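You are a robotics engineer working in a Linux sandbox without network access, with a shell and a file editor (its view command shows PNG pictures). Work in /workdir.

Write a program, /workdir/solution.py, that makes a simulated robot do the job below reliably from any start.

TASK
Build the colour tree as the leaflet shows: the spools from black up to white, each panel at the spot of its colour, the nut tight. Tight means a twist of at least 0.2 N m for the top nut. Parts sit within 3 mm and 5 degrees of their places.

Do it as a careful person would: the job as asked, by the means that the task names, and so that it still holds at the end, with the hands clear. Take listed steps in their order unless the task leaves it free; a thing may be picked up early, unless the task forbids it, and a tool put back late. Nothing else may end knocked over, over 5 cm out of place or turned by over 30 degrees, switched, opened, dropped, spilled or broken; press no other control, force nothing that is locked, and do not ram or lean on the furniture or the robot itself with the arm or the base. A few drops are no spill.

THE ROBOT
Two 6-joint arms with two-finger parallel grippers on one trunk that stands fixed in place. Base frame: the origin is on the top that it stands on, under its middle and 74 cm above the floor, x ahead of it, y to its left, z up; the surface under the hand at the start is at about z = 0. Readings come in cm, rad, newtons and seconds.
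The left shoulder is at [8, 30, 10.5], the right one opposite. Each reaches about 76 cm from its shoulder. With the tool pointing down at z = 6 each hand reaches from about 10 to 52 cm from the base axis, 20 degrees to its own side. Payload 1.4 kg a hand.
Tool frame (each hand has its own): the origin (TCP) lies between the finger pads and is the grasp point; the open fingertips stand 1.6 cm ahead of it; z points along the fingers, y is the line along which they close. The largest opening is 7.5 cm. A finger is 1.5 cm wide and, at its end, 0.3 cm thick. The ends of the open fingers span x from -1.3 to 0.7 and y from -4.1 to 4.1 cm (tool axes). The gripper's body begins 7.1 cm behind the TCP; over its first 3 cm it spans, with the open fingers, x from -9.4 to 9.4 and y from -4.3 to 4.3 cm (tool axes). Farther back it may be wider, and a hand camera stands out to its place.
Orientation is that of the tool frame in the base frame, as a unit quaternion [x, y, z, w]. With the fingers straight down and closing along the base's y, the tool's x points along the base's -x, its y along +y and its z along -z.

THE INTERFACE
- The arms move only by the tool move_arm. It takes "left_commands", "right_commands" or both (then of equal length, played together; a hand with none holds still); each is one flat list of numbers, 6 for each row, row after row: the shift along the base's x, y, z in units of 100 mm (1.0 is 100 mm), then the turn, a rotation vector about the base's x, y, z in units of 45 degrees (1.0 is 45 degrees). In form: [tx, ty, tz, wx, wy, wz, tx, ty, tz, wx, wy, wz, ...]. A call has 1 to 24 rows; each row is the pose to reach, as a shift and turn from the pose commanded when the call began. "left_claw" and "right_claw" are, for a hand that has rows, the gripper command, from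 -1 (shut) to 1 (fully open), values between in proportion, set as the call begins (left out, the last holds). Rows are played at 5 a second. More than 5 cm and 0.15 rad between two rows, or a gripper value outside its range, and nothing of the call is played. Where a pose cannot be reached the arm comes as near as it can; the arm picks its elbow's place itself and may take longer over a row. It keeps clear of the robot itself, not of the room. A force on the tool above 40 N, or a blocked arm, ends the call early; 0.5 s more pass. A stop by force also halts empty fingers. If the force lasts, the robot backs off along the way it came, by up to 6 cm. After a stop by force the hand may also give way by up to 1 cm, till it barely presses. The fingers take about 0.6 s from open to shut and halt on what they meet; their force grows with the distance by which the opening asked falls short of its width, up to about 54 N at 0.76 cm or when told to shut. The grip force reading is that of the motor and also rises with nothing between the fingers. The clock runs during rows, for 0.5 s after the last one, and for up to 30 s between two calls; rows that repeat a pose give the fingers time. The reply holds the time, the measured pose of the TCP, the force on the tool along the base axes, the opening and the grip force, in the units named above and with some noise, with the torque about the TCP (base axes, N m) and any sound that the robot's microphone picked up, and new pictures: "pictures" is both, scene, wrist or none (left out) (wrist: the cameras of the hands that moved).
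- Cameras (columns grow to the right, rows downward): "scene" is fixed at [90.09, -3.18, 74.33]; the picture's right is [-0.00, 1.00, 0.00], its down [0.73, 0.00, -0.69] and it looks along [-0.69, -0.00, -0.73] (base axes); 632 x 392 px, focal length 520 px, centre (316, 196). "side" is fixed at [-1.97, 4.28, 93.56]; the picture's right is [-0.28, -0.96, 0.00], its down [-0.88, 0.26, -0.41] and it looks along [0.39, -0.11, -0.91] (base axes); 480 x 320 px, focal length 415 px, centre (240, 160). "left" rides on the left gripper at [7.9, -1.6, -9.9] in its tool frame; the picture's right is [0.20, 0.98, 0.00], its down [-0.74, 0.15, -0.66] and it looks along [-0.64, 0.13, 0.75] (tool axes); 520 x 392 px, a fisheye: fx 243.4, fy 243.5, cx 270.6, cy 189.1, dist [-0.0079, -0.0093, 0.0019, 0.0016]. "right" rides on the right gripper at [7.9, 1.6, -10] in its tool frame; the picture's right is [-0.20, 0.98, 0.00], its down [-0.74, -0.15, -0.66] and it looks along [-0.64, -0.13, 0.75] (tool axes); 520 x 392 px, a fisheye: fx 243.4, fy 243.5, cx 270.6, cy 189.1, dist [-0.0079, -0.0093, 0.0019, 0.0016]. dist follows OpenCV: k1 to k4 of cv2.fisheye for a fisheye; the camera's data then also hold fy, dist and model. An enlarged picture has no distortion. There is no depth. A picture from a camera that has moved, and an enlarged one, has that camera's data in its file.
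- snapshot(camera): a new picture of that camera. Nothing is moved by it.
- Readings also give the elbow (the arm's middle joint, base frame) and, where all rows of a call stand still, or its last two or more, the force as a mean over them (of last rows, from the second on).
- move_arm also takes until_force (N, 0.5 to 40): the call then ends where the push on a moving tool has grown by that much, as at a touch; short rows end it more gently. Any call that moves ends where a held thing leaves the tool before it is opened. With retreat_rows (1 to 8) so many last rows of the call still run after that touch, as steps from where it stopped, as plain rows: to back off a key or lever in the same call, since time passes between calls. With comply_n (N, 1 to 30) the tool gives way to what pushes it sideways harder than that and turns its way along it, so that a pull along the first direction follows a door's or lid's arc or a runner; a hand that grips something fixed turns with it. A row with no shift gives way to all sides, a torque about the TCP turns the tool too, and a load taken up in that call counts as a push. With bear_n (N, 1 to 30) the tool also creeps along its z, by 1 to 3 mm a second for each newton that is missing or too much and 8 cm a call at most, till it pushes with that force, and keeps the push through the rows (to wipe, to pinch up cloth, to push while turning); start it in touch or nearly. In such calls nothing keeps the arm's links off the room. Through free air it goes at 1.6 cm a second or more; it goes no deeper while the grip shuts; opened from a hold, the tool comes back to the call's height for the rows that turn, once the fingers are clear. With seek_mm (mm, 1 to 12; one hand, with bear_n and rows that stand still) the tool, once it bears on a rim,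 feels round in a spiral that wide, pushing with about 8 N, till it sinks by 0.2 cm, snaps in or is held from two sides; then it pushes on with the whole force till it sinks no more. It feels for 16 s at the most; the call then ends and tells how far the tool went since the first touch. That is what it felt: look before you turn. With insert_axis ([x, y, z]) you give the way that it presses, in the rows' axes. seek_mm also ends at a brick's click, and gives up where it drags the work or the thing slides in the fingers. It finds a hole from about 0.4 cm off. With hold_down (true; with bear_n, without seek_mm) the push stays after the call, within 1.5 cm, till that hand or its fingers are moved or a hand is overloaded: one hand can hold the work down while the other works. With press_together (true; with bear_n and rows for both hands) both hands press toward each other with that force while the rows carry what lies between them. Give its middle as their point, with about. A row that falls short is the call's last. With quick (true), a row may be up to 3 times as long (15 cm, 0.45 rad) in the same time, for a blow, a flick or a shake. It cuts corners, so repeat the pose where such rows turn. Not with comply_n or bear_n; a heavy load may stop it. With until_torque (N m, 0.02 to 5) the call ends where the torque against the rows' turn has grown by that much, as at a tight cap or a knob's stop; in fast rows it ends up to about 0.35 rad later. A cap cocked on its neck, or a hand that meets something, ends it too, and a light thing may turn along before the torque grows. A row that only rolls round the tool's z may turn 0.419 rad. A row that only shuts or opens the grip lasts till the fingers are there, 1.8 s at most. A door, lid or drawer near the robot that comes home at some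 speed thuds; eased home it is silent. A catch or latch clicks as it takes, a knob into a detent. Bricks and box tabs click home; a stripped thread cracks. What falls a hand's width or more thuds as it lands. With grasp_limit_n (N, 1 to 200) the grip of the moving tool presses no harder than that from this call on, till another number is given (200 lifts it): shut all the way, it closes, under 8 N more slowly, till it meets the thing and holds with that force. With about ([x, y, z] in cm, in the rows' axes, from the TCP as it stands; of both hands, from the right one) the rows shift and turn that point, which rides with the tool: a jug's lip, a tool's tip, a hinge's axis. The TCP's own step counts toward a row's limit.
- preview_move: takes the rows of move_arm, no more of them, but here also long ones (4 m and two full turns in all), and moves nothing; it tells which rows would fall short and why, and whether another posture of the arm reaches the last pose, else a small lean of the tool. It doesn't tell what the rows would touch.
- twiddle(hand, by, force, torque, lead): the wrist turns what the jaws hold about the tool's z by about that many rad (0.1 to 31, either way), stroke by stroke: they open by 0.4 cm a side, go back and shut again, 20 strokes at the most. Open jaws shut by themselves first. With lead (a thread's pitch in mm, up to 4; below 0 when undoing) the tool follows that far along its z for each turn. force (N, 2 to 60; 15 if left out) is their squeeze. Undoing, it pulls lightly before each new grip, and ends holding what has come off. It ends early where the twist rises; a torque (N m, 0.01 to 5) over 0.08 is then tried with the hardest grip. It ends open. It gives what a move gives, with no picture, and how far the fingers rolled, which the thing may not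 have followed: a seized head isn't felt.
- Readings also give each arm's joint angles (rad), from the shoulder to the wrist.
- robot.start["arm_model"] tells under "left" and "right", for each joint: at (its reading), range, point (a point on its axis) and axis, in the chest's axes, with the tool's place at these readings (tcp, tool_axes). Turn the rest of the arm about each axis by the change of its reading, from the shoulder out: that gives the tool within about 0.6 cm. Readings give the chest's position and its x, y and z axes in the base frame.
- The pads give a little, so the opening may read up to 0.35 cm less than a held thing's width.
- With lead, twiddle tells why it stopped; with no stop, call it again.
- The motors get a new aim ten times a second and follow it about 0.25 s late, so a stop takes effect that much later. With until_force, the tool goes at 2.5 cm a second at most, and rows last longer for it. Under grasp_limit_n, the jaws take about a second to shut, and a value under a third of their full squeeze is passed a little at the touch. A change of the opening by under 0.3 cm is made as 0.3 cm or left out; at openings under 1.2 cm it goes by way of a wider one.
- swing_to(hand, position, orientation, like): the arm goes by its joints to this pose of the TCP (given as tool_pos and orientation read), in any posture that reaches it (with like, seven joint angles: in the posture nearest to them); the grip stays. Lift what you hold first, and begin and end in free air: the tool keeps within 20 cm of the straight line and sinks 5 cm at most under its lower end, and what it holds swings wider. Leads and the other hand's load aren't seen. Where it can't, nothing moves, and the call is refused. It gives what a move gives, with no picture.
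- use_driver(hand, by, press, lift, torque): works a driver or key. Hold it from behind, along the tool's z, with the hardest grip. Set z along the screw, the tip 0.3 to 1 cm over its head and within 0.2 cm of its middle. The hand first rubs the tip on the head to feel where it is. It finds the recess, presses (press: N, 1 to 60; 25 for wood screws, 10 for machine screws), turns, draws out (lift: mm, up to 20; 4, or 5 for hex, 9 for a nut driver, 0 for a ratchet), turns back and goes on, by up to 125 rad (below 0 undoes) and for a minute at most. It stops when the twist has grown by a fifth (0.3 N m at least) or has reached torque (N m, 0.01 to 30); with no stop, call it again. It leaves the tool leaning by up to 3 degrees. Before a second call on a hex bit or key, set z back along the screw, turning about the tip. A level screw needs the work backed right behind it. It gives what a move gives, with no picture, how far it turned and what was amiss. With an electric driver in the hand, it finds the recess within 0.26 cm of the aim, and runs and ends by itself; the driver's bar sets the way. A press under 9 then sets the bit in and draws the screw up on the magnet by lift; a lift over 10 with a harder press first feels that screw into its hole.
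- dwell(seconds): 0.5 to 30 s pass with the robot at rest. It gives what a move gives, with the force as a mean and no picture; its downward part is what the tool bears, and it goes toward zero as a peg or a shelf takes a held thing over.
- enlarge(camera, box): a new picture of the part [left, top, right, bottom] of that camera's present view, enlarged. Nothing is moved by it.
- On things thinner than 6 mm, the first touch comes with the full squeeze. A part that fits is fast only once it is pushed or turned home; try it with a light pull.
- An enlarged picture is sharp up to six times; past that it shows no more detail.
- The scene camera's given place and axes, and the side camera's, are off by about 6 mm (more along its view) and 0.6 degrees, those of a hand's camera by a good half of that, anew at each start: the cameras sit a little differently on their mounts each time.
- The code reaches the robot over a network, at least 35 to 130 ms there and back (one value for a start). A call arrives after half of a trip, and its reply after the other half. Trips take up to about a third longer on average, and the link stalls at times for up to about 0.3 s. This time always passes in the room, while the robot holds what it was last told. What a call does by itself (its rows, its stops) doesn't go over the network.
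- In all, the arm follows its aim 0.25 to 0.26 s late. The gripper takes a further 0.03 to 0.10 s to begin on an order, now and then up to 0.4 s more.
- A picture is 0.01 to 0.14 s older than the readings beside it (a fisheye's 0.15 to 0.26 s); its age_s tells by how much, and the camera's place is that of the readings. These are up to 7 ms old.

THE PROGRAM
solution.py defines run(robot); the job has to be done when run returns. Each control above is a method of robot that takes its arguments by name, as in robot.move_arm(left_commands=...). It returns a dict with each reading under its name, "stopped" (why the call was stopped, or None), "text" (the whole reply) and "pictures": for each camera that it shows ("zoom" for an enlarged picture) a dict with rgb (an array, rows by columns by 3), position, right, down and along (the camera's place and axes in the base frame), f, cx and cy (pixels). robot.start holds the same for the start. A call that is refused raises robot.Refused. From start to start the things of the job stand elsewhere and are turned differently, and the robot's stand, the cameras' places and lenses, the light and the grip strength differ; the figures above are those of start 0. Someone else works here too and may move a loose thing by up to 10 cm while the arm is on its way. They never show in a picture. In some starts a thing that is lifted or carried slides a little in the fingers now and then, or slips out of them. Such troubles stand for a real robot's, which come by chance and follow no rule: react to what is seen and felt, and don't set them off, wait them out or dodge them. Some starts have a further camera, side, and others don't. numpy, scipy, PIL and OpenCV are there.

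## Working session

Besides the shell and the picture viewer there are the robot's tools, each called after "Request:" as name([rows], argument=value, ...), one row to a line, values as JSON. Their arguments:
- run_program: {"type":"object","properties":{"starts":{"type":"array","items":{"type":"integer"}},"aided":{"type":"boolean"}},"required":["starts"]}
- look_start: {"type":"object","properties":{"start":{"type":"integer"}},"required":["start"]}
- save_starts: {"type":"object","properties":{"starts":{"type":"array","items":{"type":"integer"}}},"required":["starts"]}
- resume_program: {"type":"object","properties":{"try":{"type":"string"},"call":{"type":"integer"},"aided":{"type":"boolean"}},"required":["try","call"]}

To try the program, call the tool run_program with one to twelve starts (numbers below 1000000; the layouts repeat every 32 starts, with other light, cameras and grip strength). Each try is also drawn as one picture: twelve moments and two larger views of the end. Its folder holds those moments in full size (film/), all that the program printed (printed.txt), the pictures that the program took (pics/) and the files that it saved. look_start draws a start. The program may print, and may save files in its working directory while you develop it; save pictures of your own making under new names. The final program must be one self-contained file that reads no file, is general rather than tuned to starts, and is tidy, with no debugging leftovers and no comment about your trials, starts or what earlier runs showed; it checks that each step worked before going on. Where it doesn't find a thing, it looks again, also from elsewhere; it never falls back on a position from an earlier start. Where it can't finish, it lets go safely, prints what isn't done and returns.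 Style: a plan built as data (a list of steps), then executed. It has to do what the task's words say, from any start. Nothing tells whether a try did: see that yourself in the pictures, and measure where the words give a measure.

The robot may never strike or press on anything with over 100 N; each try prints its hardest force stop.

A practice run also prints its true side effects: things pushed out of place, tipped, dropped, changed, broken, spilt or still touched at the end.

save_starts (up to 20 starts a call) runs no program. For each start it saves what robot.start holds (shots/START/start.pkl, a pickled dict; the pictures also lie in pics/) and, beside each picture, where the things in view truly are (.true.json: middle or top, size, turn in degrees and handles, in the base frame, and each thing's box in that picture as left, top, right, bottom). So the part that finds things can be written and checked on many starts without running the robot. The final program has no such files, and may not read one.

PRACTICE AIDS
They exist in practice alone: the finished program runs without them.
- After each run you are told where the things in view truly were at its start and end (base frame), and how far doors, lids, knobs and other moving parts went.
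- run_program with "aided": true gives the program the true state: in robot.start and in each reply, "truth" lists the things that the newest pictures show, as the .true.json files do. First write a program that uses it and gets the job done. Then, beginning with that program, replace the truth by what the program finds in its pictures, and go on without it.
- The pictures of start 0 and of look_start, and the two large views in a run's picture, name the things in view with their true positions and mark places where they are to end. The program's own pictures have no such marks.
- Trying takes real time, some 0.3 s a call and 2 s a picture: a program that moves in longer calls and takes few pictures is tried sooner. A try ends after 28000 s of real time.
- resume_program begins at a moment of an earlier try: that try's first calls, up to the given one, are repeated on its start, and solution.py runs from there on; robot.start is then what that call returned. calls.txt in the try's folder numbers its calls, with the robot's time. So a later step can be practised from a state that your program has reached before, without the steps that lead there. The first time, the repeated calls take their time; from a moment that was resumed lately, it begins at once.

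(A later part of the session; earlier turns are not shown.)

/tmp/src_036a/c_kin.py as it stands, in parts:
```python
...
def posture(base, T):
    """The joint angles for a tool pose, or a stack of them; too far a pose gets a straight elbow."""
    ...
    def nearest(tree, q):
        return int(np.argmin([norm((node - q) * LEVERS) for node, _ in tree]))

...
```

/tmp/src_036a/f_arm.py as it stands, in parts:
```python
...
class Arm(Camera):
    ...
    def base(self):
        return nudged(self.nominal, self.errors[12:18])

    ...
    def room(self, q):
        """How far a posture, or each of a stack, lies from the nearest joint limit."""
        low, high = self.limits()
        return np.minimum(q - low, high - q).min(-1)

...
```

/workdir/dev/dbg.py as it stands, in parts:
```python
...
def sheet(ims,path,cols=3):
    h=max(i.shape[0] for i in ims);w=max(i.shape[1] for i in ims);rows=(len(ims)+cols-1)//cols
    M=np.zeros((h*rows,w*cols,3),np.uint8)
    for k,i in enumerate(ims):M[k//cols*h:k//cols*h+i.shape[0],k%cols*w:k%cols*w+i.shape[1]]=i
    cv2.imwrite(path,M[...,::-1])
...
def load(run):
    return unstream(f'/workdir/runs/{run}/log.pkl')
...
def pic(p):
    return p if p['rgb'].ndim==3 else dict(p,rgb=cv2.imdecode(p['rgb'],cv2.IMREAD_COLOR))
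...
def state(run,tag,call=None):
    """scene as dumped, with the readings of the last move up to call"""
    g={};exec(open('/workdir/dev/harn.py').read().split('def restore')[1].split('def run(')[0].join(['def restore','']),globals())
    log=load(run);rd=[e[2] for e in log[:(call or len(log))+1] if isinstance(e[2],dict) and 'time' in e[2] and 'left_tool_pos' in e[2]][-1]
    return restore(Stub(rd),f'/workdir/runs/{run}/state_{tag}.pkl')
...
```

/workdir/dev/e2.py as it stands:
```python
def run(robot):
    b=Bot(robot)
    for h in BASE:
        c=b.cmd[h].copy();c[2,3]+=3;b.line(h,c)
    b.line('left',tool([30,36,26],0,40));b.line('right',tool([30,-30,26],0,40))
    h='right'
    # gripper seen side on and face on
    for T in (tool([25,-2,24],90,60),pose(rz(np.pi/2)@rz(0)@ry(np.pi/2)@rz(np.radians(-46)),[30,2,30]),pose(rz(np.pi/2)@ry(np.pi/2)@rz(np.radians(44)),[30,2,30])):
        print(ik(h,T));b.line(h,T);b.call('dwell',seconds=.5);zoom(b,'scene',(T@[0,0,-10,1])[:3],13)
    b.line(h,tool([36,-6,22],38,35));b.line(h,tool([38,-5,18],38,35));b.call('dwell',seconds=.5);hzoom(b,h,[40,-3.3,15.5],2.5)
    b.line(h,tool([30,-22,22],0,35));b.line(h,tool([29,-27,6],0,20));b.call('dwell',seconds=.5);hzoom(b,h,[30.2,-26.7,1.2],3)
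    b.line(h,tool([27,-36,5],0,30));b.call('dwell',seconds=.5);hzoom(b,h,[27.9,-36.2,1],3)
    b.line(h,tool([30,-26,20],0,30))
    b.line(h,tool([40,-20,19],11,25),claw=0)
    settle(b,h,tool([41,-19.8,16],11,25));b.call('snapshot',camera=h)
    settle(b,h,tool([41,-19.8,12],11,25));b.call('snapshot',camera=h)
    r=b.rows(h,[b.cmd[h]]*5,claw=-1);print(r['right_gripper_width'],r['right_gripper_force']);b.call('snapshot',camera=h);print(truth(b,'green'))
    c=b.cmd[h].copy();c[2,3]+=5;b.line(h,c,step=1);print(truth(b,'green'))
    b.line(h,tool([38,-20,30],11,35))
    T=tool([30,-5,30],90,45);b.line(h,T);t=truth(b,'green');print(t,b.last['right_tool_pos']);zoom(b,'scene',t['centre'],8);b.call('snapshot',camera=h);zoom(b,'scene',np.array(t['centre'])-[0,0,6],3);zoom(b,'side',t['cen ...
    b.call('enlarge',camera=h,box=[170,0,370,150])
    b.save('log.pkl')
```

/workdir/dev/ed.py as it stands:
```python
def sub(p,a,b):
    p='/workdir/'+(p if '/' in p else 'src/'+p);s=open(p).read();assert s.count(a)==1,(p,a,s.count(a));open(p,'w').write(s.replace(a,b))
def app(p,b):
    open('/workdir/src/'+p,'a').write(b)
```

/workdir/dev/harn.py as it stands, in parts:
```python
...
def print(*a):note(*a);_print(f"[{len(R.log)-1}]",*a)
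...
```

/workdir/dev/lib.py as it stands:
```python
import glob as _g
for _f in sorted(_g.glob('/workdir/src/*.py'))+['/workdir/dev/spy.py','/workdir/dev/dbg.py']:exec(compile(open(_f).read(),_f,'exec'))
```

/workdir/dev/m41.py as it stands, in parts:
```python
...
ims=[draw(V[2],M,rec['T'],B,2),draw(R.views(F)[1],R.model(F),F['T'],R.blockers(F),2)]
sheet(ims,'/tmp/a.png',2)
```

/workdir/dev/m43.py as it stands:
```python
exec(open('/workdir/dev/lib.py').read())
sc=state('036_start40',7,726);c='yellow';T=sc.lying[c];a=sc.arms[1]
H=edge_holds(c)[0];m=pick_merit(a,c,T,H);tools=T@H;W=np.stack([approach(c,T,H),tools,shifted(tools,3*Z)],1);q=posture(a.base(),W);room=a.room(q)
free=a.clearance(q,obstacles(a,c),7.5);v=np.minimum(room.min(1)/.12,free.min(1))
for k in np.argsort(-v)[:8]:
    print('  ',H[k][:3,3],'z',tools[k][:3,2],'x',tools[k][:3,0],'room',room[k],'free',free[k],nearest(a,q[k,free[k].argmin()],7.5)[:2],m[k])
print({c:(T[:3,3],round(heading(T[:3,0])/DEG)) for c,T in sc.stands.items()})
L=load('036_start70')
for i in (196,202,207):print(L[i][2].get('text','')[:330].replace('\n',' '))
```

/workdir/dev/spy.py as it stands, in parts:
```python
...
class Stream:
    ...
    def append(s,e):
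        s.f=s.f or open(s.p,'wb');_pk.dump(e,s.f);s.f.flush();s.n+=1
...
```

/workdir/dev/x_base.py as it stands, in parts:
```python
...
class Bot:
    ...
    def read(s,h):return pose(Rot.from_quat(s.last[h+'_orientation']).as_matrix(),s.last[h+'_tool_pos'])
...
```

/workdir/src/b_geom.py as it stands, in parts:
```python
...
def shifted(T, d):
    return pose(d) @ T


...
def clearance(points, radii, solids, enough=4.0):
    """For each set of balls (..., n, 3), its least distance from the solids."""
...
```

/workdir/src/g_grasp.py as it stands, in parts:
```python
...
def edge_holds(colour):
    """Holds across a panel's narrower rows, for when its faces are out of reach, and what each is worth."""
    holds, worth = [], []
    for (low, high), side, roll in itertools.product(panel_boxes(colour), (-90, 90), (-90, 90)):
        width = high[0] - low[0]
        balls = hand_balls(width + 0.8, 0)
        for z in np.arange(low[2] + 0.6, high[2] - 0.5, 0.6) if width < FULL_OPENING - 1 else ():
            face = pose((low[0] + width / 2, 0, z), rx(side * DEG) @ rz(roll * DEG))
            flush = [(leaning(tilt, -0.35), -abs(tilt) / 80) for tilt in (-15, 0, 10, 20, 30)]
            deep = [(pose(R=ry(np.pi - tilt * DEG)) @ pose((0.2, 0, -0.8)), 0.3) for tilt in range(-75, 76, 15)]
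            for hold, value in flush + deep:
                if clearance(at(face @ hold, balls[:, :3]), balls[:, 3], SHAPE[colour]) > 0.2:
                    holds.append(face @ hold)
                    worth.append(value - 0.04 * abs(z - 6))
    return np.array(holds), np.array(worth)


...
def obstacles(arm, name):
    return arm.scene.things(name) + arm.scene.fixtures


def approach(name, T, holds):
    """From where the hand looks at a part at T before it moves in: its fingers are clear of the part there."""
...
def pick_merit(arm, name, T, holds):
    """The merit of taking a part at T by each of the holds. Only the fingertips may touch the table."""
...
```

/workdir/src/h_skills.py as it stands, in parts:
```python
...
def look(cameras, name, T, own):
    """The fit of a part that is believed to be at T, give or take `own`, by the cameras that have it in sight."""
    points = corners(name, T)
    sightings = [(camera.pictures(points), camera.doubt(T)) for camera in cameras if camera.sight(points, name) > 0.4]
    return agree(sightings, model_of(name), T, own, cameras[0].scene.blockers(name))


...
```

```bash
cd /workdir && export OMP_NUM_THREADS=1 OPENBLAS_NUM_THREADS=1 && python3 - <<'E'
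exec(open('dev/ed.py').read())
sub('g_grasp.py',"for tilt in (-15, 0, 10, 20, 30)]","for tilt in (-30, -22, -15, 0, 10, 20, 30)]")
E
python3 dev/m43.py; grep -n "Trouble\|DROP\|RESULT\|regain\|survey foot\| at " runs/036_start70/notes.txt | head -40; grep -n "Trouble\|DROP\|RESULT\|regain\|survey foot\| at " runs/036_start38/notes.txt runs/036_start66/notes.txt | cut -c1-230 | head -70
```

```text
   [1.25 1.38 9.04] z [ 0.77 -0.6  -0.22] x [-0.17  0.14 -0.98] room [0.35 0.53 0.58] free [ 2.57 -0.25  2.75] [(-0.25, 'stand'), (0.33, 'yellow')] -inf
   [0.5  1.39 5.29] z [ 0.7  -0.55 -0.47] x [-0.37  0.29 -0.89] room [0.56 0.71 0.76] free [ 3.47 -0.63  2.37] [(-0.63, 'stand'), (0.52, 'yellow')] -inf
   [0.5  1.39 4.69] z [ 0.7  -0.55 -0.47] x [-0.37  0.29 -0.89] room [0.55 0.7  0.75] free [ 3.05 -1.23  1.77] [(-1.23, 'stand'), (0.52, 'yellow')] -inf
   [0.5  1.4  6.25] z [ 0.74 -0.58 -0.34] x [-0.27  0.21 -0.94] room [0.42 0.59 0.64] free [ 2.37 -1.5   1.5 ] [(-1.5, 'stand'), (0.49, 'yellow')] -inf
   [0.5  1.4  3.25] z [ 0.74 -0.58 -0.34] x [-0.27  0.21 -0.94] room [0.38 0.56 0.6 ] free [ 1.79 -1.7  -1.5 ] [(-2.48, 'table'), (-1.7, 'stand')] -inf
   [0.5  1.38 4.84] z [ 0.77 -0.6  -0.22] x [-0.17  0.14 -0.98] room [0.29 0.49 0.52] free [ 1.41 -1.75 -1.45] [(-2.41, 'table'), (-1.75, 'stand')] -inf
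   [0.5  1.25 3.91] z [ 0.79 -0.62  0.04] x [ 0.03 -0.03 -1.  ] room [-0.15  0.    0.12] free [ 0.79 -1.79 -1.71] [(-6.26, 'table'), (-1.79, 'stand')] -inf
   [0.5  1.25 2.71] z [ 0.79 -0.62  0.04] x [ 0.03 -0.03 -1.  ] room [-0.21 -0.04  0.07] free [-0.41 -1.69 -1.81] [(-4.46, 'table'), (-1.81, 'stand')] -inf
{'red': (array([ 40.46, -59.31,   0.58]), 52), 'orange': (array([35.34, -3.9 ,  0.6 ]), -39), 'yellow': (array([ 45.28, -62.8 ,   0.6 ]), 52), 'green': (array([ 35.54, -55.74,   0.54]), 51), 'blue': (array([31.81, -8.67,  0.55]), -39), 'purple': (array([39.44,  0.82,  0.59]), -38)}



2:[83] survey foot [-0.5  0.8] -0.5 red 0.6/-0 ora 0.2/0 yel 0.6/0 gre 0.8/0 blu 0.5/0 pur 0.1/1 bla 0.2 dar 0.3 mid 0.5 lig 0.2 whi 0.2 dis 0.2 nut 0.8 base [[-1.9, 0.6], [0.8, 0.7]] t 108
4:[83]  at [ 5.03 13.51  0.4 ] 0 true (array([ 5.5, 12.8,  0.4]), 0, 105.0)
6:[99] Trouble with "disc": the fingers did not get hold of it
7:[99] regain
8:[183] survey foot [-0.5  0.8] -0.5 red 0.5/-0 ora 0.2/-0 yel 0.4/0 gre 0.7/0 blu 0.5/0 pur 0.1/0 bla 0.2 dar 0.3 mid 0.6 lig 0.2 whi 0.2 dis 0.3 nut 0.6 base [[-1.9, 0.6], [0.8, 0.8]] t 269
9:[183]  at [-0.84 17.09  0.4 ] 0 true (array([-0.4, 16.4,  0.4]), 0, 106.0)
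11:[196] Trouble with "disc": the right arm fell short
12:[196] regain
13:[202] Trouble with "disc": the right arm fell short
14:[202] RESULT disc False left 0 true (array([-0.4, 16.4,  0.4]), 0, 106.0)
16:[202]  at [ 43.28 -36.19   7.58] 0 true (array([ 43.6, -36.8,   7.4]), 0, 0.0)
17:[207] Trouble with "red": the right arm fell short
18:[207] regain
19:[291] survey foot [-0.5  0.8] -0.5 red 0.5/-0 ora 0.2/-0 yel 0.5/0 gre 0.7/0 blu 0.5/0 pur 0.2/0 bla 0.2 dar 0.3 mid 0.6 lig 0.2 whi 0.2 dis 0.3 nut 0.7 base [[-2.0, 0.7], [0.9, 0.8]] t 448
20:[291]  at [ 43.29 -36.16   7.57] 0 true (array([ 43.6, -36.8,   7.4]), 0, 0.0)
28:[316] DROP red [16.34  0.44 21.06]
29:[318] Trouble with "red": dropped
30:[318] regain
31:[396] survey foot [-0.5  0.8] -0.5 red 0.4/0 ora 0.2/-0 yel 0.5/0 gre 0.6/-0 blu 0.5/0 pur 0.2/0 bla 0.1 dar 0.3 mid 0.5 lig 0.2 whi 0.2 dis 0.2 nut 0.6 base [[-2.0, 0.7], [0.9, 0.8]] t 614
32:[396]  at [ 7.57 -3.84 -0.04] 90 true (array([ 8.2, -4.4,  0.3]), 90, 169.0)
55:[511] RESULT red True left 0 true (array([14.8, -5.2,  7.8]), 0, 175.0)
57:[511]  at [20.36  9.63  1.2 ] 0 true (array([20.9,  8.8,  1.2]), 0, -25.0)
61:[527] DROP white [21.38  7.83  5.69]
62:[529] Trouble with "white": dropped
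63:[529] regain
64:[611] survey foot [-0.5  0.8] -0.5 ora 0.3/-0 yel 0.5/0 gre 0.8/0 blu 0.5/0 pur 0.2/0 bla 0.1 dar 0.3 mid 0.5 lig 0.3 whi 0.3 dis 0.2 nut 0.7 base [[-2.0, 0.7], [0.9, 0.7]] t 894
65:[611]  at [20.56 11.51  1.4 ] 90 true (array([21.2, 10.7,  1.3]), 90, 54.0)
71:[650] RESULT white True left 0 true (array([22.5, 11.2,  1.2]), 180, -133.0)
runs/036_start38/notes.txt:2:[82] survey foot [-0. -0.] -0.7 red 0.7/0 ora 0.2/0 yel 0.5/-0 gre 0.6/0 blu 0.1/-0 pur 0.1/0 bla 0.3 dar 0.3 mid 0.5 lig 0.1 whi 0.2 dis 0.2 nut 0.6 base [[-1.4, 0.1], [1.3, -0.1]] t 106
runs/036_start38/notes.txt:4:[82]  at [ 13.8  -18.84   1.2 ] 0 true (array([ 13.9, -18.6,   1.2]), 0, 44.0)
runs/036_start38/notes.txt:8:[98] DROP black [19.29 -8.6  21.88]
runs/036_start38/notes.txt:9:[100] Trouble with "black": dropped
runs/036_start38/notes.txt:10:[100] regain
runs/036_start38/notes.txt:11:[179] survey foot [-0. -0.] -0.7 red 0.6/-0 ora 0.2/0 yel 0.5/-0 gre 0.7/0 blu 0.2/0 pur 0.2/0 bla 84.8 dar 0.2 mid 0.6 lig 0.3 whi 0.2 dis 0.2 nut 0.6 base [[-1.4, 0.1], [1.4, -0.1]] t 258
runs/036_start38/notes.txt:12:[179]  at [ 9.42 73.8   1.9 ] 90 true (array([ 19.9, -10.3,   3.8]), 0, 38.0)
runs/036_start38/notes.txt:14:[185] Trouble with "black": it is not where it was
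runs/036_start38/notes.txt:15:[185] regain
runs/036_start38/notes.txt:16:[308] survey foot [-0. -0.] -0.7 red 0.5/0 ora 0.3/0 yel 0.4/-0 gre 0.4/-2 blu 0.1/0 pur 0.3/0 bla MISSING dar 0.2 mid 0.3 lig 0.2 whi 0.2 dis 0.2 nut 0.5 base [[-1.4, 0.1], [1.3, -0.1]] t 539
runs/036_start38/notes.txt:17:[308] Trouble with "black": it is not to be found
runs/036_start38/notes.txt:18:[308] regain
runs/036_start38/notes.txt:19:[388] survey foot [-0. -0.] -0.7 red 0.5/-0 ora 0.2/0 yel 0.4/-0 gre 0.6/0 blu 0.1/-0 pur 0.2/0 bla 84.8 dar 0.2 mid 0.6 lig 0.1 whi 0.1 dis 0.3 nut 0.5 base [[-1.4, 0.1], [1.3, -0.1]] t 664
runs/036_start38/notes.txt:20:[388]  at [13.57 74.28  1.9 ] 90 true (array([ 19.9, -10.3,   3.8]), 0, 38.0)
runs/036_start38/notes.txt:22:[393] Trouble with "black": it is not where it was
runs/036_start38/notes.txt:23:[393] regain
runs/036_start38/notes.txt:24:[521] survey foot [-0. -0.] -0.7 red 0.4/0 ora 0.2/-0 yel 0.4/-0 gre 0.6/0 blu 0.2/0 pur 0.2/0 bla MISSING dar 0.3 mid 0.3 lig 0.1 whi 0.3 dis 0.2 nut 0.5 base [[-1.4, 0.1], [1.3, -0.0]] t 962
runs/036_start38/notes.txt:25:[521] Trouble with "black": it is not to be found
runs/036_start38/notes.txt:26:[521] RESULT black False left 1 true (array([ 19.9, -10.3,   3.8]), 0, 38.0)
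runs/036_start38/notes.txt:28:[521]  at [ 43.51 -43.35   7.54] 0 true (array([ 43.6, -43. ,   7.4]), 0, 0.0)
runs/036_start38/notes.txt:48:[586] DROP yellow [31.98 -0.74 12.2 ]
runs/036_start38/notes.txt:49:[588] Trouble with "yellow": dropped
runs/036_start38/notes.txt:50:[588] regain
runs/036_start38/notes.txt:51:[672] survey foot [-0. -0.] -0.7 red 0.5/0 ora 0.2/0 yel 0.6/0 gre 0.5/1 blu 0.2/-0 pur 0.2/0 bla 84.6 dar 0.3 mid 0.5 lig 0.1 whi 0.2 dis 0.3 nut 0.5 base [[-1.4, 0.1], [1.3, -0.0]] t 1186
runs/036_start38/notes.txt:52:[672]  at [ 28.46 -14.25   1.3 ] 95 true (array([ 28.6, -13.8,   1.9]), 95, -24.0)
runs/036_start38/notes.txt:71:[739] DROP yellow [25.97 -8.46  6.15]
runs/036_start38/notes.txt:72:[741] Trouble with "yellow": dropped
runs/036_start38/notes.txt:73:[741] regain
runs/036_start38/notes.txt:74:[861] survey foot [-0. -0.] -0.7 red 0.5/1 ora 0.3/0 gre 0.4/1 blu 0.2/0 pur 0.3/0 bla MISSING dar 0.2 mid 0.5 lig 0.2 whi 0.2 dis 0.3 nut 0.6 base [[-1.4, 0.1], [1.3, -0.0]] t 1539
runs/036_start38/notes.txt:100:[1026] RESULT yellow True left 0 true (array([ 23. , -11.1,   7.8]), 0, -66.0)
runs/036_start66/notes.txt:2:[83] survey foot [ 0.  -0.2] -0.5 red 0.7/1 ora 0.3/1 yel 0.6/1 gre 0.6/1 blu 0.3/1 pur 0.1/1 bla 0.3 dar 0.0 mid 0.5 lig 0.3 whi 0.2 dis 0.3 nut 0.5 base [[0.4, -0.6], [-0.5, -0.2]] t 104
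runs/036_start66/notes.txt:4:[83]  at [14.27 -6.74  1.14] 0 true (array([14.1, -6.5,  0.9]), 0, 57.0)
runs/036_start66/notes.txt:8:[97] DROP nut [36.06 19.39 22.6 ]
runs/036_start66/notes.txt:9:[99] Trouble with "nut": dropped
runs/036_start66/notes.txt:10:[99] regain
runs/036_start66/notes.txt:11:[182] survey foot [ 0.  -0.2] -0.5 red 0.5/1 ora 0.4/1 yel 0.5/1 gre 0.6/1 blu 0.2/1 pur 0.1/0 bla 0.3 dar 2.2 mid 0.4 lig 0.3 whi 0.2 dis 0.4 nut 33.5 base [[0.4, -0.6], [-0.5, -0.2]] t 257
runs/036_start66/notes.txt:12:[182]  at [12.67 27.28  0.55] 180 true (array([36. , 19.5, 23.5]), 9, 145.0)
runs/036_start66/notes.txt:13:[182] Trouble with "nut": no hand can reach it
runs/036_start66/notes.txt:14:[182] regain
runs/036_start66/notes.txt:15:[263] survey foot [ 0.  -0.2] -0.5 red 0.6/1 ora 0.2/1 yel 0.6/1 gre 0.5/1 blu 0.3/1 pur 0.1/0 bla 0.3 dar 2.1 mid 0.4 lig 0.3 whi 0.2 dis 0.4 nut 33.5 base [[0.3, -0.6], [-0.5, -0.2]] t 380
runs/036_start66/notes.txt:16:[263]  at [12.63 27.3   0.55] 180 true (array([36. , 19.5, 23.5]), 9, 145.0)
runs/036_start66/notes.txt:17:[263] Trouble with "nut": no hand can reach it
runs/036_start66/notes.txt:18:[263] regain
runs/036_start66/notes.txt:19:[344] survey foot [ 0.  -0.2] -0.5 red 0.6/1 ora 0.2/1 yel 0.6/1 gre 0.3/1 blu 0.2/1 pur 0.1/0 bla 0.3 dar 2.0 mid 0.5 lig 0.3 whi 0.2 dis 0.3 nut 33.4 base [[0.3, -0.6], [-0.5, -0.2]] t 506
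runs/036_start66/notes.txt:20:[344]  at [12.73 27.13  0.55] 180 true (array([36. , 19.5, 23.5]), 9, 145.0)
runs/036_start66/notes.txt:21:[344] Trouble with "nut": no hand can reach it
runs/036_start66/notes.txt:22:[344] regain
runs/036_start66/notes.txt:23:[425] survey foot [ 0.  -0.2] -0.5 red 0.6/1 ora 0.2/1 yel 0.6/1 gre 0.6/1 blu 0.3/1 pur 0.1/0 bla 0.3 dar 2.0 mid 0.6 lig 0.3 whi 0.2 dis 0.4 nut 33.5 base [[0.4, -0.6], [-0.5, -0.2]] t 636
runs/036_start66/notes.txt:24:[425]  at [12.67 27.33  0.55] 180 true (array([36. , 19.5, 23.5]), 9, 145.0)
runs/036_start66/notes.txt:25:[425] Trouble with "nut": no hand can reach it
runs/036_start66/notes.txt:26:[425] RESULT nut False left 1 true (array([36. , 19.5, 23.5]), 9, 145.0)
runs/036_start66/notes.txt:28:[425]  at [41.64 44.21  7.6 ] 1 true (array([41.5, 44.3,  7.4]), 2, -4.0)
runs/036_start66/notes.txt:48:[491] DROP orange [50.78  4.65 34.61]
runs/036_start66/notes.txt:49:[493] Trouble with "orange": dropped
runs/036_start66/notes.txt:50:[493] regain
runs/036_start66/notes.txt:51:[595] survey foot [ 0.  -0.2] -0.5 red 0.4/1 ora 34.5/-178 yel 0.6/1 gre 0.5/1 blu 0.3/1 pur 0.3/0 bla 0.3 dar 2.0 mid 0.4 lig 0.4 whi 0.2 dis 0.5 nut 33.5 base [[0.3, -0.6], [-0.5, -0.1]] t 918
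runs/036_start66/notes.txt:52:[595]  at [46.86 10.85  0.55] 90 true (array([41.5, 44.3,  7.4]), 2, -4.0)
runs/036_start66/notes.txt:53:[595] Trouble with "orange": no hand can reach it
runs/036_start66/notes.txt:54:[595] regain
runs/036_start66/notes.txt:55:[722] survey foot [ 0.  -0.2] -0.5 red 0.4/1 ora MISSING yel 0.5/1 gre 0.4/1 blu 0.2/1 pur 0.1/0 bla 0.3 dar 2.0 mid 0.4 lig 0.2 whi 0.2 dis 0.5 nut 33.5 base [[0.3, -0.5], [-0.6, -0.1]] t 1191
runs/036_start66/notes.txt:56:[722] Trouble with "orange": it is not to be found
runs/036_start66/notes.txt:57:[722] regain
runs/036_start66/notes.txt:58:[825] survey foot [ 0.  -0.2] -0.5 red 0.6/1 ora 34.4/-179 yel 0.6/1 gre 0.5/1 blu 0.4/1 pur 0.2/0 bla 0.3 dar 2.1 mid 0.5 lig 0.3 whi 0.2 dis 0.4 nut 33.5 base [[0.3, -0.5], [-0.5, -0.2]] t 1396
runs/036_start66/notes.txt:59:[825]  at [46.77 11.02  0.62] 90 true (array([41.5, 44.3,  7.4]), 2, -4.0)
runs/036_start66/notes.txt:60:[825] Trouble with "orange": no hand can reach it
runs/036_start66/notes.txt:61:[825] RESULT orange False left 0 true (array([41.5, 44.3,  7.4]), 2, -4.0)
runs/036_start66/notes.txt:63:[825]  at [12.18 47.99  0.4 ] 0 true (array([12.2, 48.2,  0.4]), 0, -82.0)
runs/036_start66/notes.txt:67:[837] DROP disc [18.01 48.19  6.36]
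runs/036_start66/notes.txt:68:[839] Trouble with "disc": dropped
runs/036_start66/notes.txt:69:[839] regain
```

```bash
cd /workdir && export OMP_NUM_THREADS=1 OPENBLAS_NUM_THREADS=1 && cat > dev/m45.py <<'E'
exec(open('/workdir/dev/lib.py').read())
sc=state('036_start40',7,726);c='yellow';T=sc.lying[c];a=sc.arms[1]
print(sc.lying.keys(),sc.built)
H=edge_holds(c)[0];m=pick_merit(a,c,T,H);tools=T@H;W=np.stack([approach(c,T,H),tools,shifted(tools,3*Z)],1);q=posture(a.base(),W);room=a.room(q)
free=a.clearance(q,obstacles(a,c),7.5)
for k in range(len(H)):
  if H[k][2,3]>6.5 and tools[k][0,2]>0.2 and tools[k][2,2]<0:
    print('  ',H[k][:3,3],'z',tools[k][:3,2],'x',tools[k][:3,0],'room',room[k],'free',free[k],nearest(a,q[k,free[k].argmin()],7.5)[:2],m[k])
E
python3 dev/m45.py
```

```text
dict_keys(['foot', 'yellow', 'black', 'dark grey', 'middle grey', 'light grey', 'white', 'disc', 'nut', 'orange', 'red', 'purple', 'blue', 'green']) {'orange', 'purple', 'red', 'green', 'blue'}
   [0.5  1.38 6.64] z [ 0.77 -0.6  -0.22] x [-0.17  0.14 -0.98] room [0.31 0.51 0.55] free [ 1.4  -2.65  0.35] [(-2.65, 'stand'), (-0.61, 'table')] -inf
   [0.5  1.34 6.58] z [ 0.7  -0.55 -0.47] x [ 0.37 -0.29  0.89] room [-1.1 -1.1 -1.1] free [ 1.93 -0.6   2.4 ] [(-0.6, 'stand'), (1.38, 'yellow')] -inf
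   [0.5  0.72 6.7 ] z [ 0.77 -0.6  -0.22] x [ 0.17 -0.14  0.98] room [-1.1 -1.1 -1.1] free [-1.74 -2.55 -0.08] [(-2.55, 'stand'), (-0.83, 'table')] -inf
   [0.5  0.59 6.87] z [ 0.7  -0.55 -0.47] x [ 0.37 -0.29  0.89] room [-1.1 -1.1 -1.1] free [ 2.22 -0.31  2.68] [(-0.31, 'stand'), (0.98, 'yellow')] -inf
   [0.5  0.42 7.01] z [ 0.58 -0.45 -0.68] x [ 0.53 -0.42  0.73] room [-1.1 -1.1 -1.1] free [4.   2.08 3.64] [(0.55, 'yellow'), (2.08, 'stand')] -inf
   [0.5  1.33 6.59] z [ 0.78 -0.61 -0.13] x [ 0.11 -0.08  0.99] room [-1.1 -1.1 -1.1] free [-1.98 -1.67 -0.97] [(-1.98, 'stand'), (-1.05, 'table')] -inf
   [0.5  1.36 6.88] z [ 0.75 -0.59 -0.3 ] x [ 0.24 -0.19  0.95] room [-1.1 -1.1 -1.1] free [-0.31 -2.06  0.94] [(-2.06, 'stand'), (0.13, 'table')] -inf
   [0.5  1.34 7.18] z [ 0.7  -0.55 -0.47] x [ 0.37 -0.29  0.89] room [-1.1 -1.1 -1.1] free [2.53 0.   3.  ] [(0.0, 'stand'), (1.11, 'yellow')] -inf
   [0.5  0.72 7.3 ] z [ 0.77 -0.6  -0.22] x [ 0.17 -0.14  0.98] room [-1.1 -1.1 -1.1] free [-1.14 -2.47  0.52] [(-2.47, 'stand'), (-0.23, 'table')] -inf
   [0.5  0.59 7.47] z [ 0.7  -0.55 -0.47] x [ 0.37 -0.29  0.89] room [-1.1 -1.1 -1.1] free [2.82 0.29 3.28] [(0.29, 'stand'), (0.54, 'yellow')] -inf
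   [0.5  1.33 7.19] z [ 0.78 -0.61 -0.13] x [ 0.11 -0.08  0.99] room [-1.1 -1.1 -1.1] free [-1.99 -2.26 -0.37] [(-2.26, 'stand'), (-1.12, 'table')] -inf
   [0.5  1.36 7.48] z [ 0.75 -0.59 -0.3 ] x [ 0.24 -0.19  0.95] room [-1.1 -1.1 -1.1] free [ 0.29 -1.46  1.54] [(-1.46, 'stand'), (0.73, 'table')] -inf
   [0.5  1.34 7.78] z [ 0.7  -0.55 -0.47] x [ 0.37 -0.29  0.89] room [-1.1 -1.1 -1.1] free [3.13 0.6  3.6 ] [(0.6, 'stand'), (0.6, 'yellow')] -inf
   [0.5  0.72 7.9 ] z [ 0.77 -0.6  -0.22] x [ 0.17 -0.14  0.98] room [-1.1 -1.1 -1.1] free [-0.54 -1.87  1.12] [(-1.87, 'stand'), (0.21, 'yellow')] -inf
   [0.5  1.33 7.79] z [ 0.78 -0.61 -0.13] x [ 0.11 -0.08  0.99] room [-1.1 -1.1 -1.1] free [-1.86 -2.74  0.23] [(-2.74, 'stand'), (-0.52, 'table')] -inf
   [0.5  1.36 8.08] z [ 0.75 -0.59 -0.3 ] x [ 0.24 -0.19  0.95] room [-1.1 -1.1 -1.1] free [ 0.89 -0.86  2.14] [(-0.86, 'stand'), (0.24, 'yellow')] -inf
   [1.25 1.38 9.04] z [ 0.77 -0.6  -0.22] x [-0.17  0.14 -0.98] room [0.35 0.53 0.58] free [ 2.57 -0.25  2.75] [(-0.25, 'stand'), (0.33, 'yellow')] -inf
   [1.25 1.33 8.99] z [ 0.78 -0.61 -0.13] x [ 0.11 -0.08  0.99] room [-1.11 -1.11 -1.11] free [-0.66 -1.56  1.44] [(-1.56, 'stand'), (0.63, 'yellow')] -inf
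   [1.25 1.36 9.28] z [ 0.75 -0.59 -0.3 ] x [ 0.24 -0.19  0.95] room [-1.11 -1.11 -1.11] free [2.09 0.34 3.34] [(0.34, 'stand'), (0.63, 'yellow')] -inf
   [1.25 1.34 9.58] z [ 0.7  -0.55 -0.47] x [ 0.37 -0.29  0.89] room [-1.11 -1.11 -1.11] free [4.  2.4 4. ] [(0.63, 'yellow'), (2.4, 'stand')] -inf
   [1.25 0.72 9.7 ] z [ 0.77 -0.6  -0.22] x [ 0.17 -0.14  0.98] room [-1.11 -1.11 -1.11] free [ 1.26 -0.07  2.93] [(-0.07, 'stand'), (0.63, 'yellow')] -inf
   [1.25 0.59 9.87] z [ 0.7  -0.55 -0.47] x [ 0.37 -0.29  0.89] room [-1.11 -1.11 -1.11] free [4.   2.69 4.  ] [(0.54, 'yellow'), (2.69, 'stand')] -inf
   [1.25 1.33 9.59] z [ 0.78 -0.61 -0.13] x [ 0.11 -0.08  0.99] room [-1.11 -1.11 -1.11] free [-0.06 -0.96  2.04] [(-0.96, 'stand'), (0.63, 'yellow')] -inf
   [1.25 1.36 9.88] z [ 0.75 -0.59 -0.3 ] x [ 0.24 -0.19  0.95] room [-1.11 -1.11 -1.11] free [2.69 0.94 3.94] [(0.63, 'yellow'), (0.94, 'stand')] -inf
   [ 1.25  1.34 10.18] z [ 0.7  -0.55 -0.47] x [ 0.37 -0.29  0.89] room [-1.11 -1.11 -1.11] free [4. 3. 4.] [(0.6, 'yellow'), (3.0, 'stand')] -inf
   [ 1.25  0.72 10.3 ] z [ 0.77 -0.6  -0.22] x [ 0.17 -0.14  0.98] room [-1.11 -1.11 -1.11] free [1.86 0.53 3.53] [(0.21, 'yellow'), (0.53, 'stand')] -inf
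   [ 1.25  1.33 10.19] z [ 0.78 -0.61 -0.13] x [ 0.11 -0.08  0.99] room [-1.11 -1.11 -1.11] free [ 0.54 -0.36  2.64] [(-0.36, 'stand'), (0.36, 'yellow')] -inf
   [ 1.25  1.36 10.48] z [ 0.75 -0.59 -0.3 ] x [ 0.24 -0.19  0.95] room [-1.11 -1.11 -1.11] free [3.29 1.54 4.  ] [(0.24, 'yellow'), (1.54, 'stand')] -inf
```

```bash
cd /workdir && export OMP_NUM_THREADS=1 OPENBLAS_NUM_THREADS=1 && python3 - <<'E'
exec(open('dev/ed.py').read())
sub('g_grasp.py',"for tilt in (-30, -22, -15, 0, 10, 20, 30)]","for tilt in (-24, -18, -12, 0, 10, 20, 30)]")
E
python3 dev/m43.py | head -3;  python3 dev/dry.py 8 40 2>&1 | tail -3; cat dev/m14.py | head -30
```

```text
   [1.25 1.39 9.13] z [ 0.76 -0.6  -0.27] x [-0.21  0.17 -0.96] room [0.4  0.57 0.63] free [3.41 0.49 3.49] [(0.25, 'yellow'), (0.49, 'stand')] 0.7440179332473754
   [1.25 1.36 8.95] z [ 0.77 -0.61 -0.17] x [-0.13  0.1  -0.99] room [0.3  0.49 0.54] free [ 1.71 -0.98  2.02] [(-0.98, 'stand'), (0.42, 'yellow')] -inf
   [0.5  1.4  6.31] z [ 0.73 -0.57 -0.37] x [-0.29  0.23 -0.93] room [0.46 0.62 0.68] free [ 2.88 -0.99  2.01] [(-0.99, 'stand'), (0.43, 'yellow')] -inf
    sc=world(s);r=sc.robot=Fake(sc.robot.start);r.sc=sc;t=time.time()
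  File "<string>", line 6, in world
FileNotFoundError: [Errno 2] No such file or directory: 'shots/40/start.pkl'
exec(open('dev/lib.py').read())
def world(s):
    th={}
    for f in glob.glob(f'shots/{s}/pics/*.true.json'):
        for t in json.load(open(f))['things']:th[t['name']]=t
    sc=Scene(Stub(pickle.load(open(f'shots/{s}/start.pkl','rb'))));sc.lying={n:true_pose(th[l],n) for n,l in LONG.items() if l in th}
    sc.stands={c:sc.lying[c] for c in COLOURS if c in sc.lying};sc.fence();return sc
def desc(h):return f"{np.degrees(np.arctan2(h[0,2],-h[2,2])):.0f}{'+' if h[1,1]>0 else '-'}"
if __name__=='__main__':
  print({c:len(panel_holds(c)[0]) for c in COLOURS})
  for s in map(int,sys.argv[1:]):
    sc=world(s);o=[];t=time.time();foot=sc.lying['foot']
    for n in SPOOLS+('yellow','orange','red','purple','blue','green','disc','nut'):
        if n not in sc.lying:o.append(n[:3]+'?');continue
        try:
            if n in RADIUS:
                arm,h=choose_round_pick(sc,n);direct=rod_merit(arm,n,h).max()>0
                o.append(f"{arm.name[0]}{np.degrees(np.arccos(-h[2,2])):.0f}:{pick_merit(arm,n,sc.lying[n],h[None])[0]:.1f}"+(f"/{rod_merit(arm,n,h).max():.1f}" if direct else 'R'))
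                sc.lying[n]=shifted(foot,SEAT[n]*Z)
            else:
                arm,h=choose_panel_pick(sc,n);d=f"{n[:3]} {arm.name[0]}{desc(h)}:{pick_merit(arm,n,sc.lying[n],h[None])[0]:.1f}";del sc.lying[n]
                for k in range(4):
                    m=slot_merit(arm,n,h[None])[0]
                    if m>0:break
                    arm.load,arm.grip=n,inv(h);h,P=choose_meeting(arm,sc.other(arm));arm.load=None;arm=sc.other(arm);d+=f">{arm.name[0]}{desc(h)}"
                o.append(d+f"/{m:.1f}");sc.lying[n]=slot_pose(foot,n)
        except Trouble as e:o.append(f'{n} FAIL {e}')
    print(s,' '.join(o),round(time.time()-t))
```

```bash
cd /workdir && export OMP_NUM_THREADS=1 OPENBLAS_NUM_THREADS=1 && (python3 dev/dry.py 8 2>&1 | tail -3) ; python3 - <<'E'
exec(open('dev/lib.py').read())
L=load('036_start70')
for i in range(183,208):
    n,k,r=L[i]
    if isinstance(r,dict):
        print(i,n,[a for a in k],r.get('right_tool_pos'),r.get('right_joint angles'),r.get('text','')[:0] if 'reach' not in r.get('text','') else r['text'][-400:].replace('\n',' '))
    else: print(i,n,r[:200])
E
```

```text
8 bla 19 dar 21 mid 17 lig 15 whi 15 ora 52 red 43 pur 53 blu 33 gre 39 yel 42 dis 16 nut 50 red 2 ora 3 yel 0 gre 0 blu 3 pur 1 cle 1 rows 3834 cpu 95
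183 move_arm ['right_commands'] [25.09, -40.01, 37.68] [-0.503, -0.613, 0.0, 1.496, 1.147, 1.546, 0.003] 
184 preview_move ['left_commands'] None None left hand would fall short: row 18, 19, 20, 21 (row 18: the arm would meet the robot's body; short by 5.9 cm and 0.017 rad; no clear posture reaches the last pose from here; it does with the tool turned by [0.0, -0.524, -0.035] rad about the base axes)
185 preview_move ['left_commands'] None None left hand would fall short: row 13, 14, 15, 16, 17, 18 (row 13: the arm would meet the robot's body; short by 0.6 cm and 0.035 rad; no clear posture reaches the last pose from here; it does with the tool turned by [0.105, -0.506, -0.035] rad about the base axes)
186 preview_move ['left_commands'] None None left hand would fall short: row 19, 20, 21, 22 (row 19: the arm would meet the robot's body; short by 4.9 cm and 0.0 rad; no clear posture reaches the last pose from here)
187 preview_move ['left_commands'] None None left hand would fall short: row 19, 20, 21, 22 (row 19: the arm would meet the robot's body; short by 5.4 cm and 0.0 rad; no clear posture reaches the last pose from here)
188 preview_move ['left_commands'] None None left hand would fall short: row 14, 15, 16, 17 (row 14: the arm would meet the robot's body; short by 5.5 cm and 0.0 rad; no clear posture reaches the last pose from here)
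189 preview_move ['left_commands'] None None left hand would fall short: row 12, 13, 14, 15 (row 12: the arm would meet the robot's body; short by 5.3 cm and 0.0 rad; no clear posture reaches the last pose from here)
190 preview_move ['right_commands'] None None every row is in reach
191 move_arm ['right_commands', 'right_claw'] [25.08, -40.03, 37.75] [-0.504, -0.613, 0.0, 1.496, 1.143, 1.548, 0.005] 
192 move_arm ['right_commands'] [20.34, 11.94, 16.82] [1.1, 0.384, 0.0, 1.264, 1.094, 0.967, -1.07] 
193 move_arm ['right_commands'] [0.96, 16.87, 8.53] [1.501, 0.628, 0.0, 1.227, 1.077, 0.815, -1.346] 
194 snapshot ['camera'] None None 
195 enlarge ['camera', 'box'] None None 
196 move_arm ['right_commands'] [0.3, 16.95, 6.81] [1.504, 0.653, 0.0, 1.269, 1.026, 0.782, -1.358] 
197 move_arm ['left_commands', 'left_claw'] [0.28, 16.96, 6.78] [1.506, 0.651, 0.0, 1.271, 1.023, 0.782, -1.358] 
198 move_arm ['left_commands'] [0.23, 16.93, 6.76] [1.506, 0.651, 0.0, 1.272, 1.023, 0.778, -1.358] 
199 move_arm ['right_commands', 'right_claw'] [0.2, 16.91, 6.72] [1.506, 0.651, 0.0, 1.272, 1.023, 0.778, -1.358] 
200 move_arm ['right_commands'] [0.51, 16.9, 6.79] [1.499, 0.651, 0.0, 1.272, 1.026, 0.778, -1.365] 
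201 move_arm ['left_commands'] [0.52, 16.89, 6.81] [1.499, 0.651, 0.0, 1.272, 1.028, 0.778, -1.368] 
202 move_arm ['right_commands'] [0.52, 16.89, 6.81] [1.499, 0.651, 0.0, 1.271, 1.03, 0.778, -1.368] 
203 preview_move ['right_commands'] None None right hand would fall short: row 1, 2, 3, 4, 5, 6, 7, 8, 9, 10, 11, 12, 13, 14, 15, 16, 17, 18, 19, 20 (row 1: the arm would meet the robot's body; short by 4.1 cm and 0.087 rad; another posture of the arm reaches the last pose)
204 preview_move ['right_commands'] None None right hand would fall short: row 1, 2, 3, 4, 5, 6, 7, 8, 9, 10, 11, 12, 13, 14, 15, 16, 17, 18, 19, 20, 21 (row 1: the arm would meet the robot's body; short by 2.4 cm and 0.07 rad; another posture of the arm reaches the last pose)
205 preview_move ['right_commands'] None None every row is in reach
206 move_arm ['right_commands', 'right_claw'] [0.91, 17.46, 6.69] [1.497, 0.658, 0.0, 1.26, 1.018, 0.794, -1.375] 
207 move_arm ['right_commands'] [2.67, 17.81, 6.88] [1.468, 0.654, 0.0, 1.253, 1.012, 0.819, -1.347] 
```

```bash
cd /workdir && export OMP_NUM_THREADS=1 OPENBLAS_NUM_THREADS=1 && cat dev/m32.py dev/m33.py; ls runs/036_start38 runs/036_start66; cat > dev/m46.py <<'E'
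exec(open('/workdir/dev/lib.py').read())
L=load('036_start38');ims=[]
for i in range(100,180):
    n,k,r=L[i]
    if n=='snapshot':ims.append(cv2.putText(cv2.resize(pic(list(r['pictures'].values())[0])['rgb'],(480,340)),str(i),(5,20),0,.7,(255,0,0),2))
print(len(ims));sheet(ims[:16],'/tmp/a.png',4)
E
python3 dev/m46.py
```

```text
# m32.py RUN state a b name : candidates of a fallen part
exec(open('dev/lib.py').read())
sc,sv,th=album(sys.argv[1],*map(int,sys.argv[2:5]))
for name in sys.argv[5:]:
  t=th[LONG[name]];print(name,len(sv),t['centre'],t['yaw'],t['tilt'])
  sc.lying.pop(name,None);bl=[s for n,T in sc.lying.items() if n not in RADIUS or n in sc.built for s in moved(SHAPE[n],T)]+[s for n,T in sc.stands.items() for s in moved(STAND,T) if n!=name]
  t0=time.time();_ex=examine;S=[]
  def examine(*a):
    r=_ex(*a);S.append((round((r.support-.4)*r.count),round(lean(r.T)/DEG)));return r
  C=[]
  for w,T in candidates(sv,name,bl,True):C.append((w,sorted(S)[::-1][:2],T));S.clear()
  examine=_ex
  for w,s,B in sorted(C,key=lambda c:-c[0])[:3]:print(' ',round(w,2),s,at(B,middle_of(name)),'tilt',round(lean(B)/DEG),'axis',round(heading(B[:3,2])/DEG))
  print(' ',len(C),round(time.time()-t0),'s')
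# m33.py RUN state a b name : crops of the views that show a part
exec(open('dev/lib.py').read())
sc,sv,th=album(sys.argv[1],*map(int,sys.argv[2:5]));name=sys.argv[5];c=np.array(th[LONG[name]]['centre']);ims=[];print(th[LONG[name]])
L=[]
for s in sv:
    v=s.view;uv=v.pixel(c)
    if v.holds(uv[None],8)[0] and (c-v.eye)@v.T[:3,2]>1:L.append((norm(v.pixel(c+3.5*v.T[:3,0])-uv),uv,v))
for h,uv,v in sorted(L,key=lambda l:-l[0])[:12]:
    M=np.array([[h/100,0,uv[0]-h],[0,h/100,uv[1]-h]]);ims.append(cv2.warpAffine(v.rgb,M,(200,200),flags=cv2.INTER_CUBIC|cv2.WARP_INVERSE_MAP))
sheet(ims,sys.argv[6],6)
runs/036_start38:
calls.txt
film
film.png
fits.pkl
log.pkl
notes.txt
pics
printed.txt
solution.py
state_black1.pkl
state_yellow0.pkl
state_yellow1.pkl

runs/036_start66:
calls.txt
film
film.png
fits.pkl
log.pkl
notes.txt
pics
printed.txt
solution.py
state_disc0.pkl
state_nut1.pkl
state_orange0.pkl
18
```

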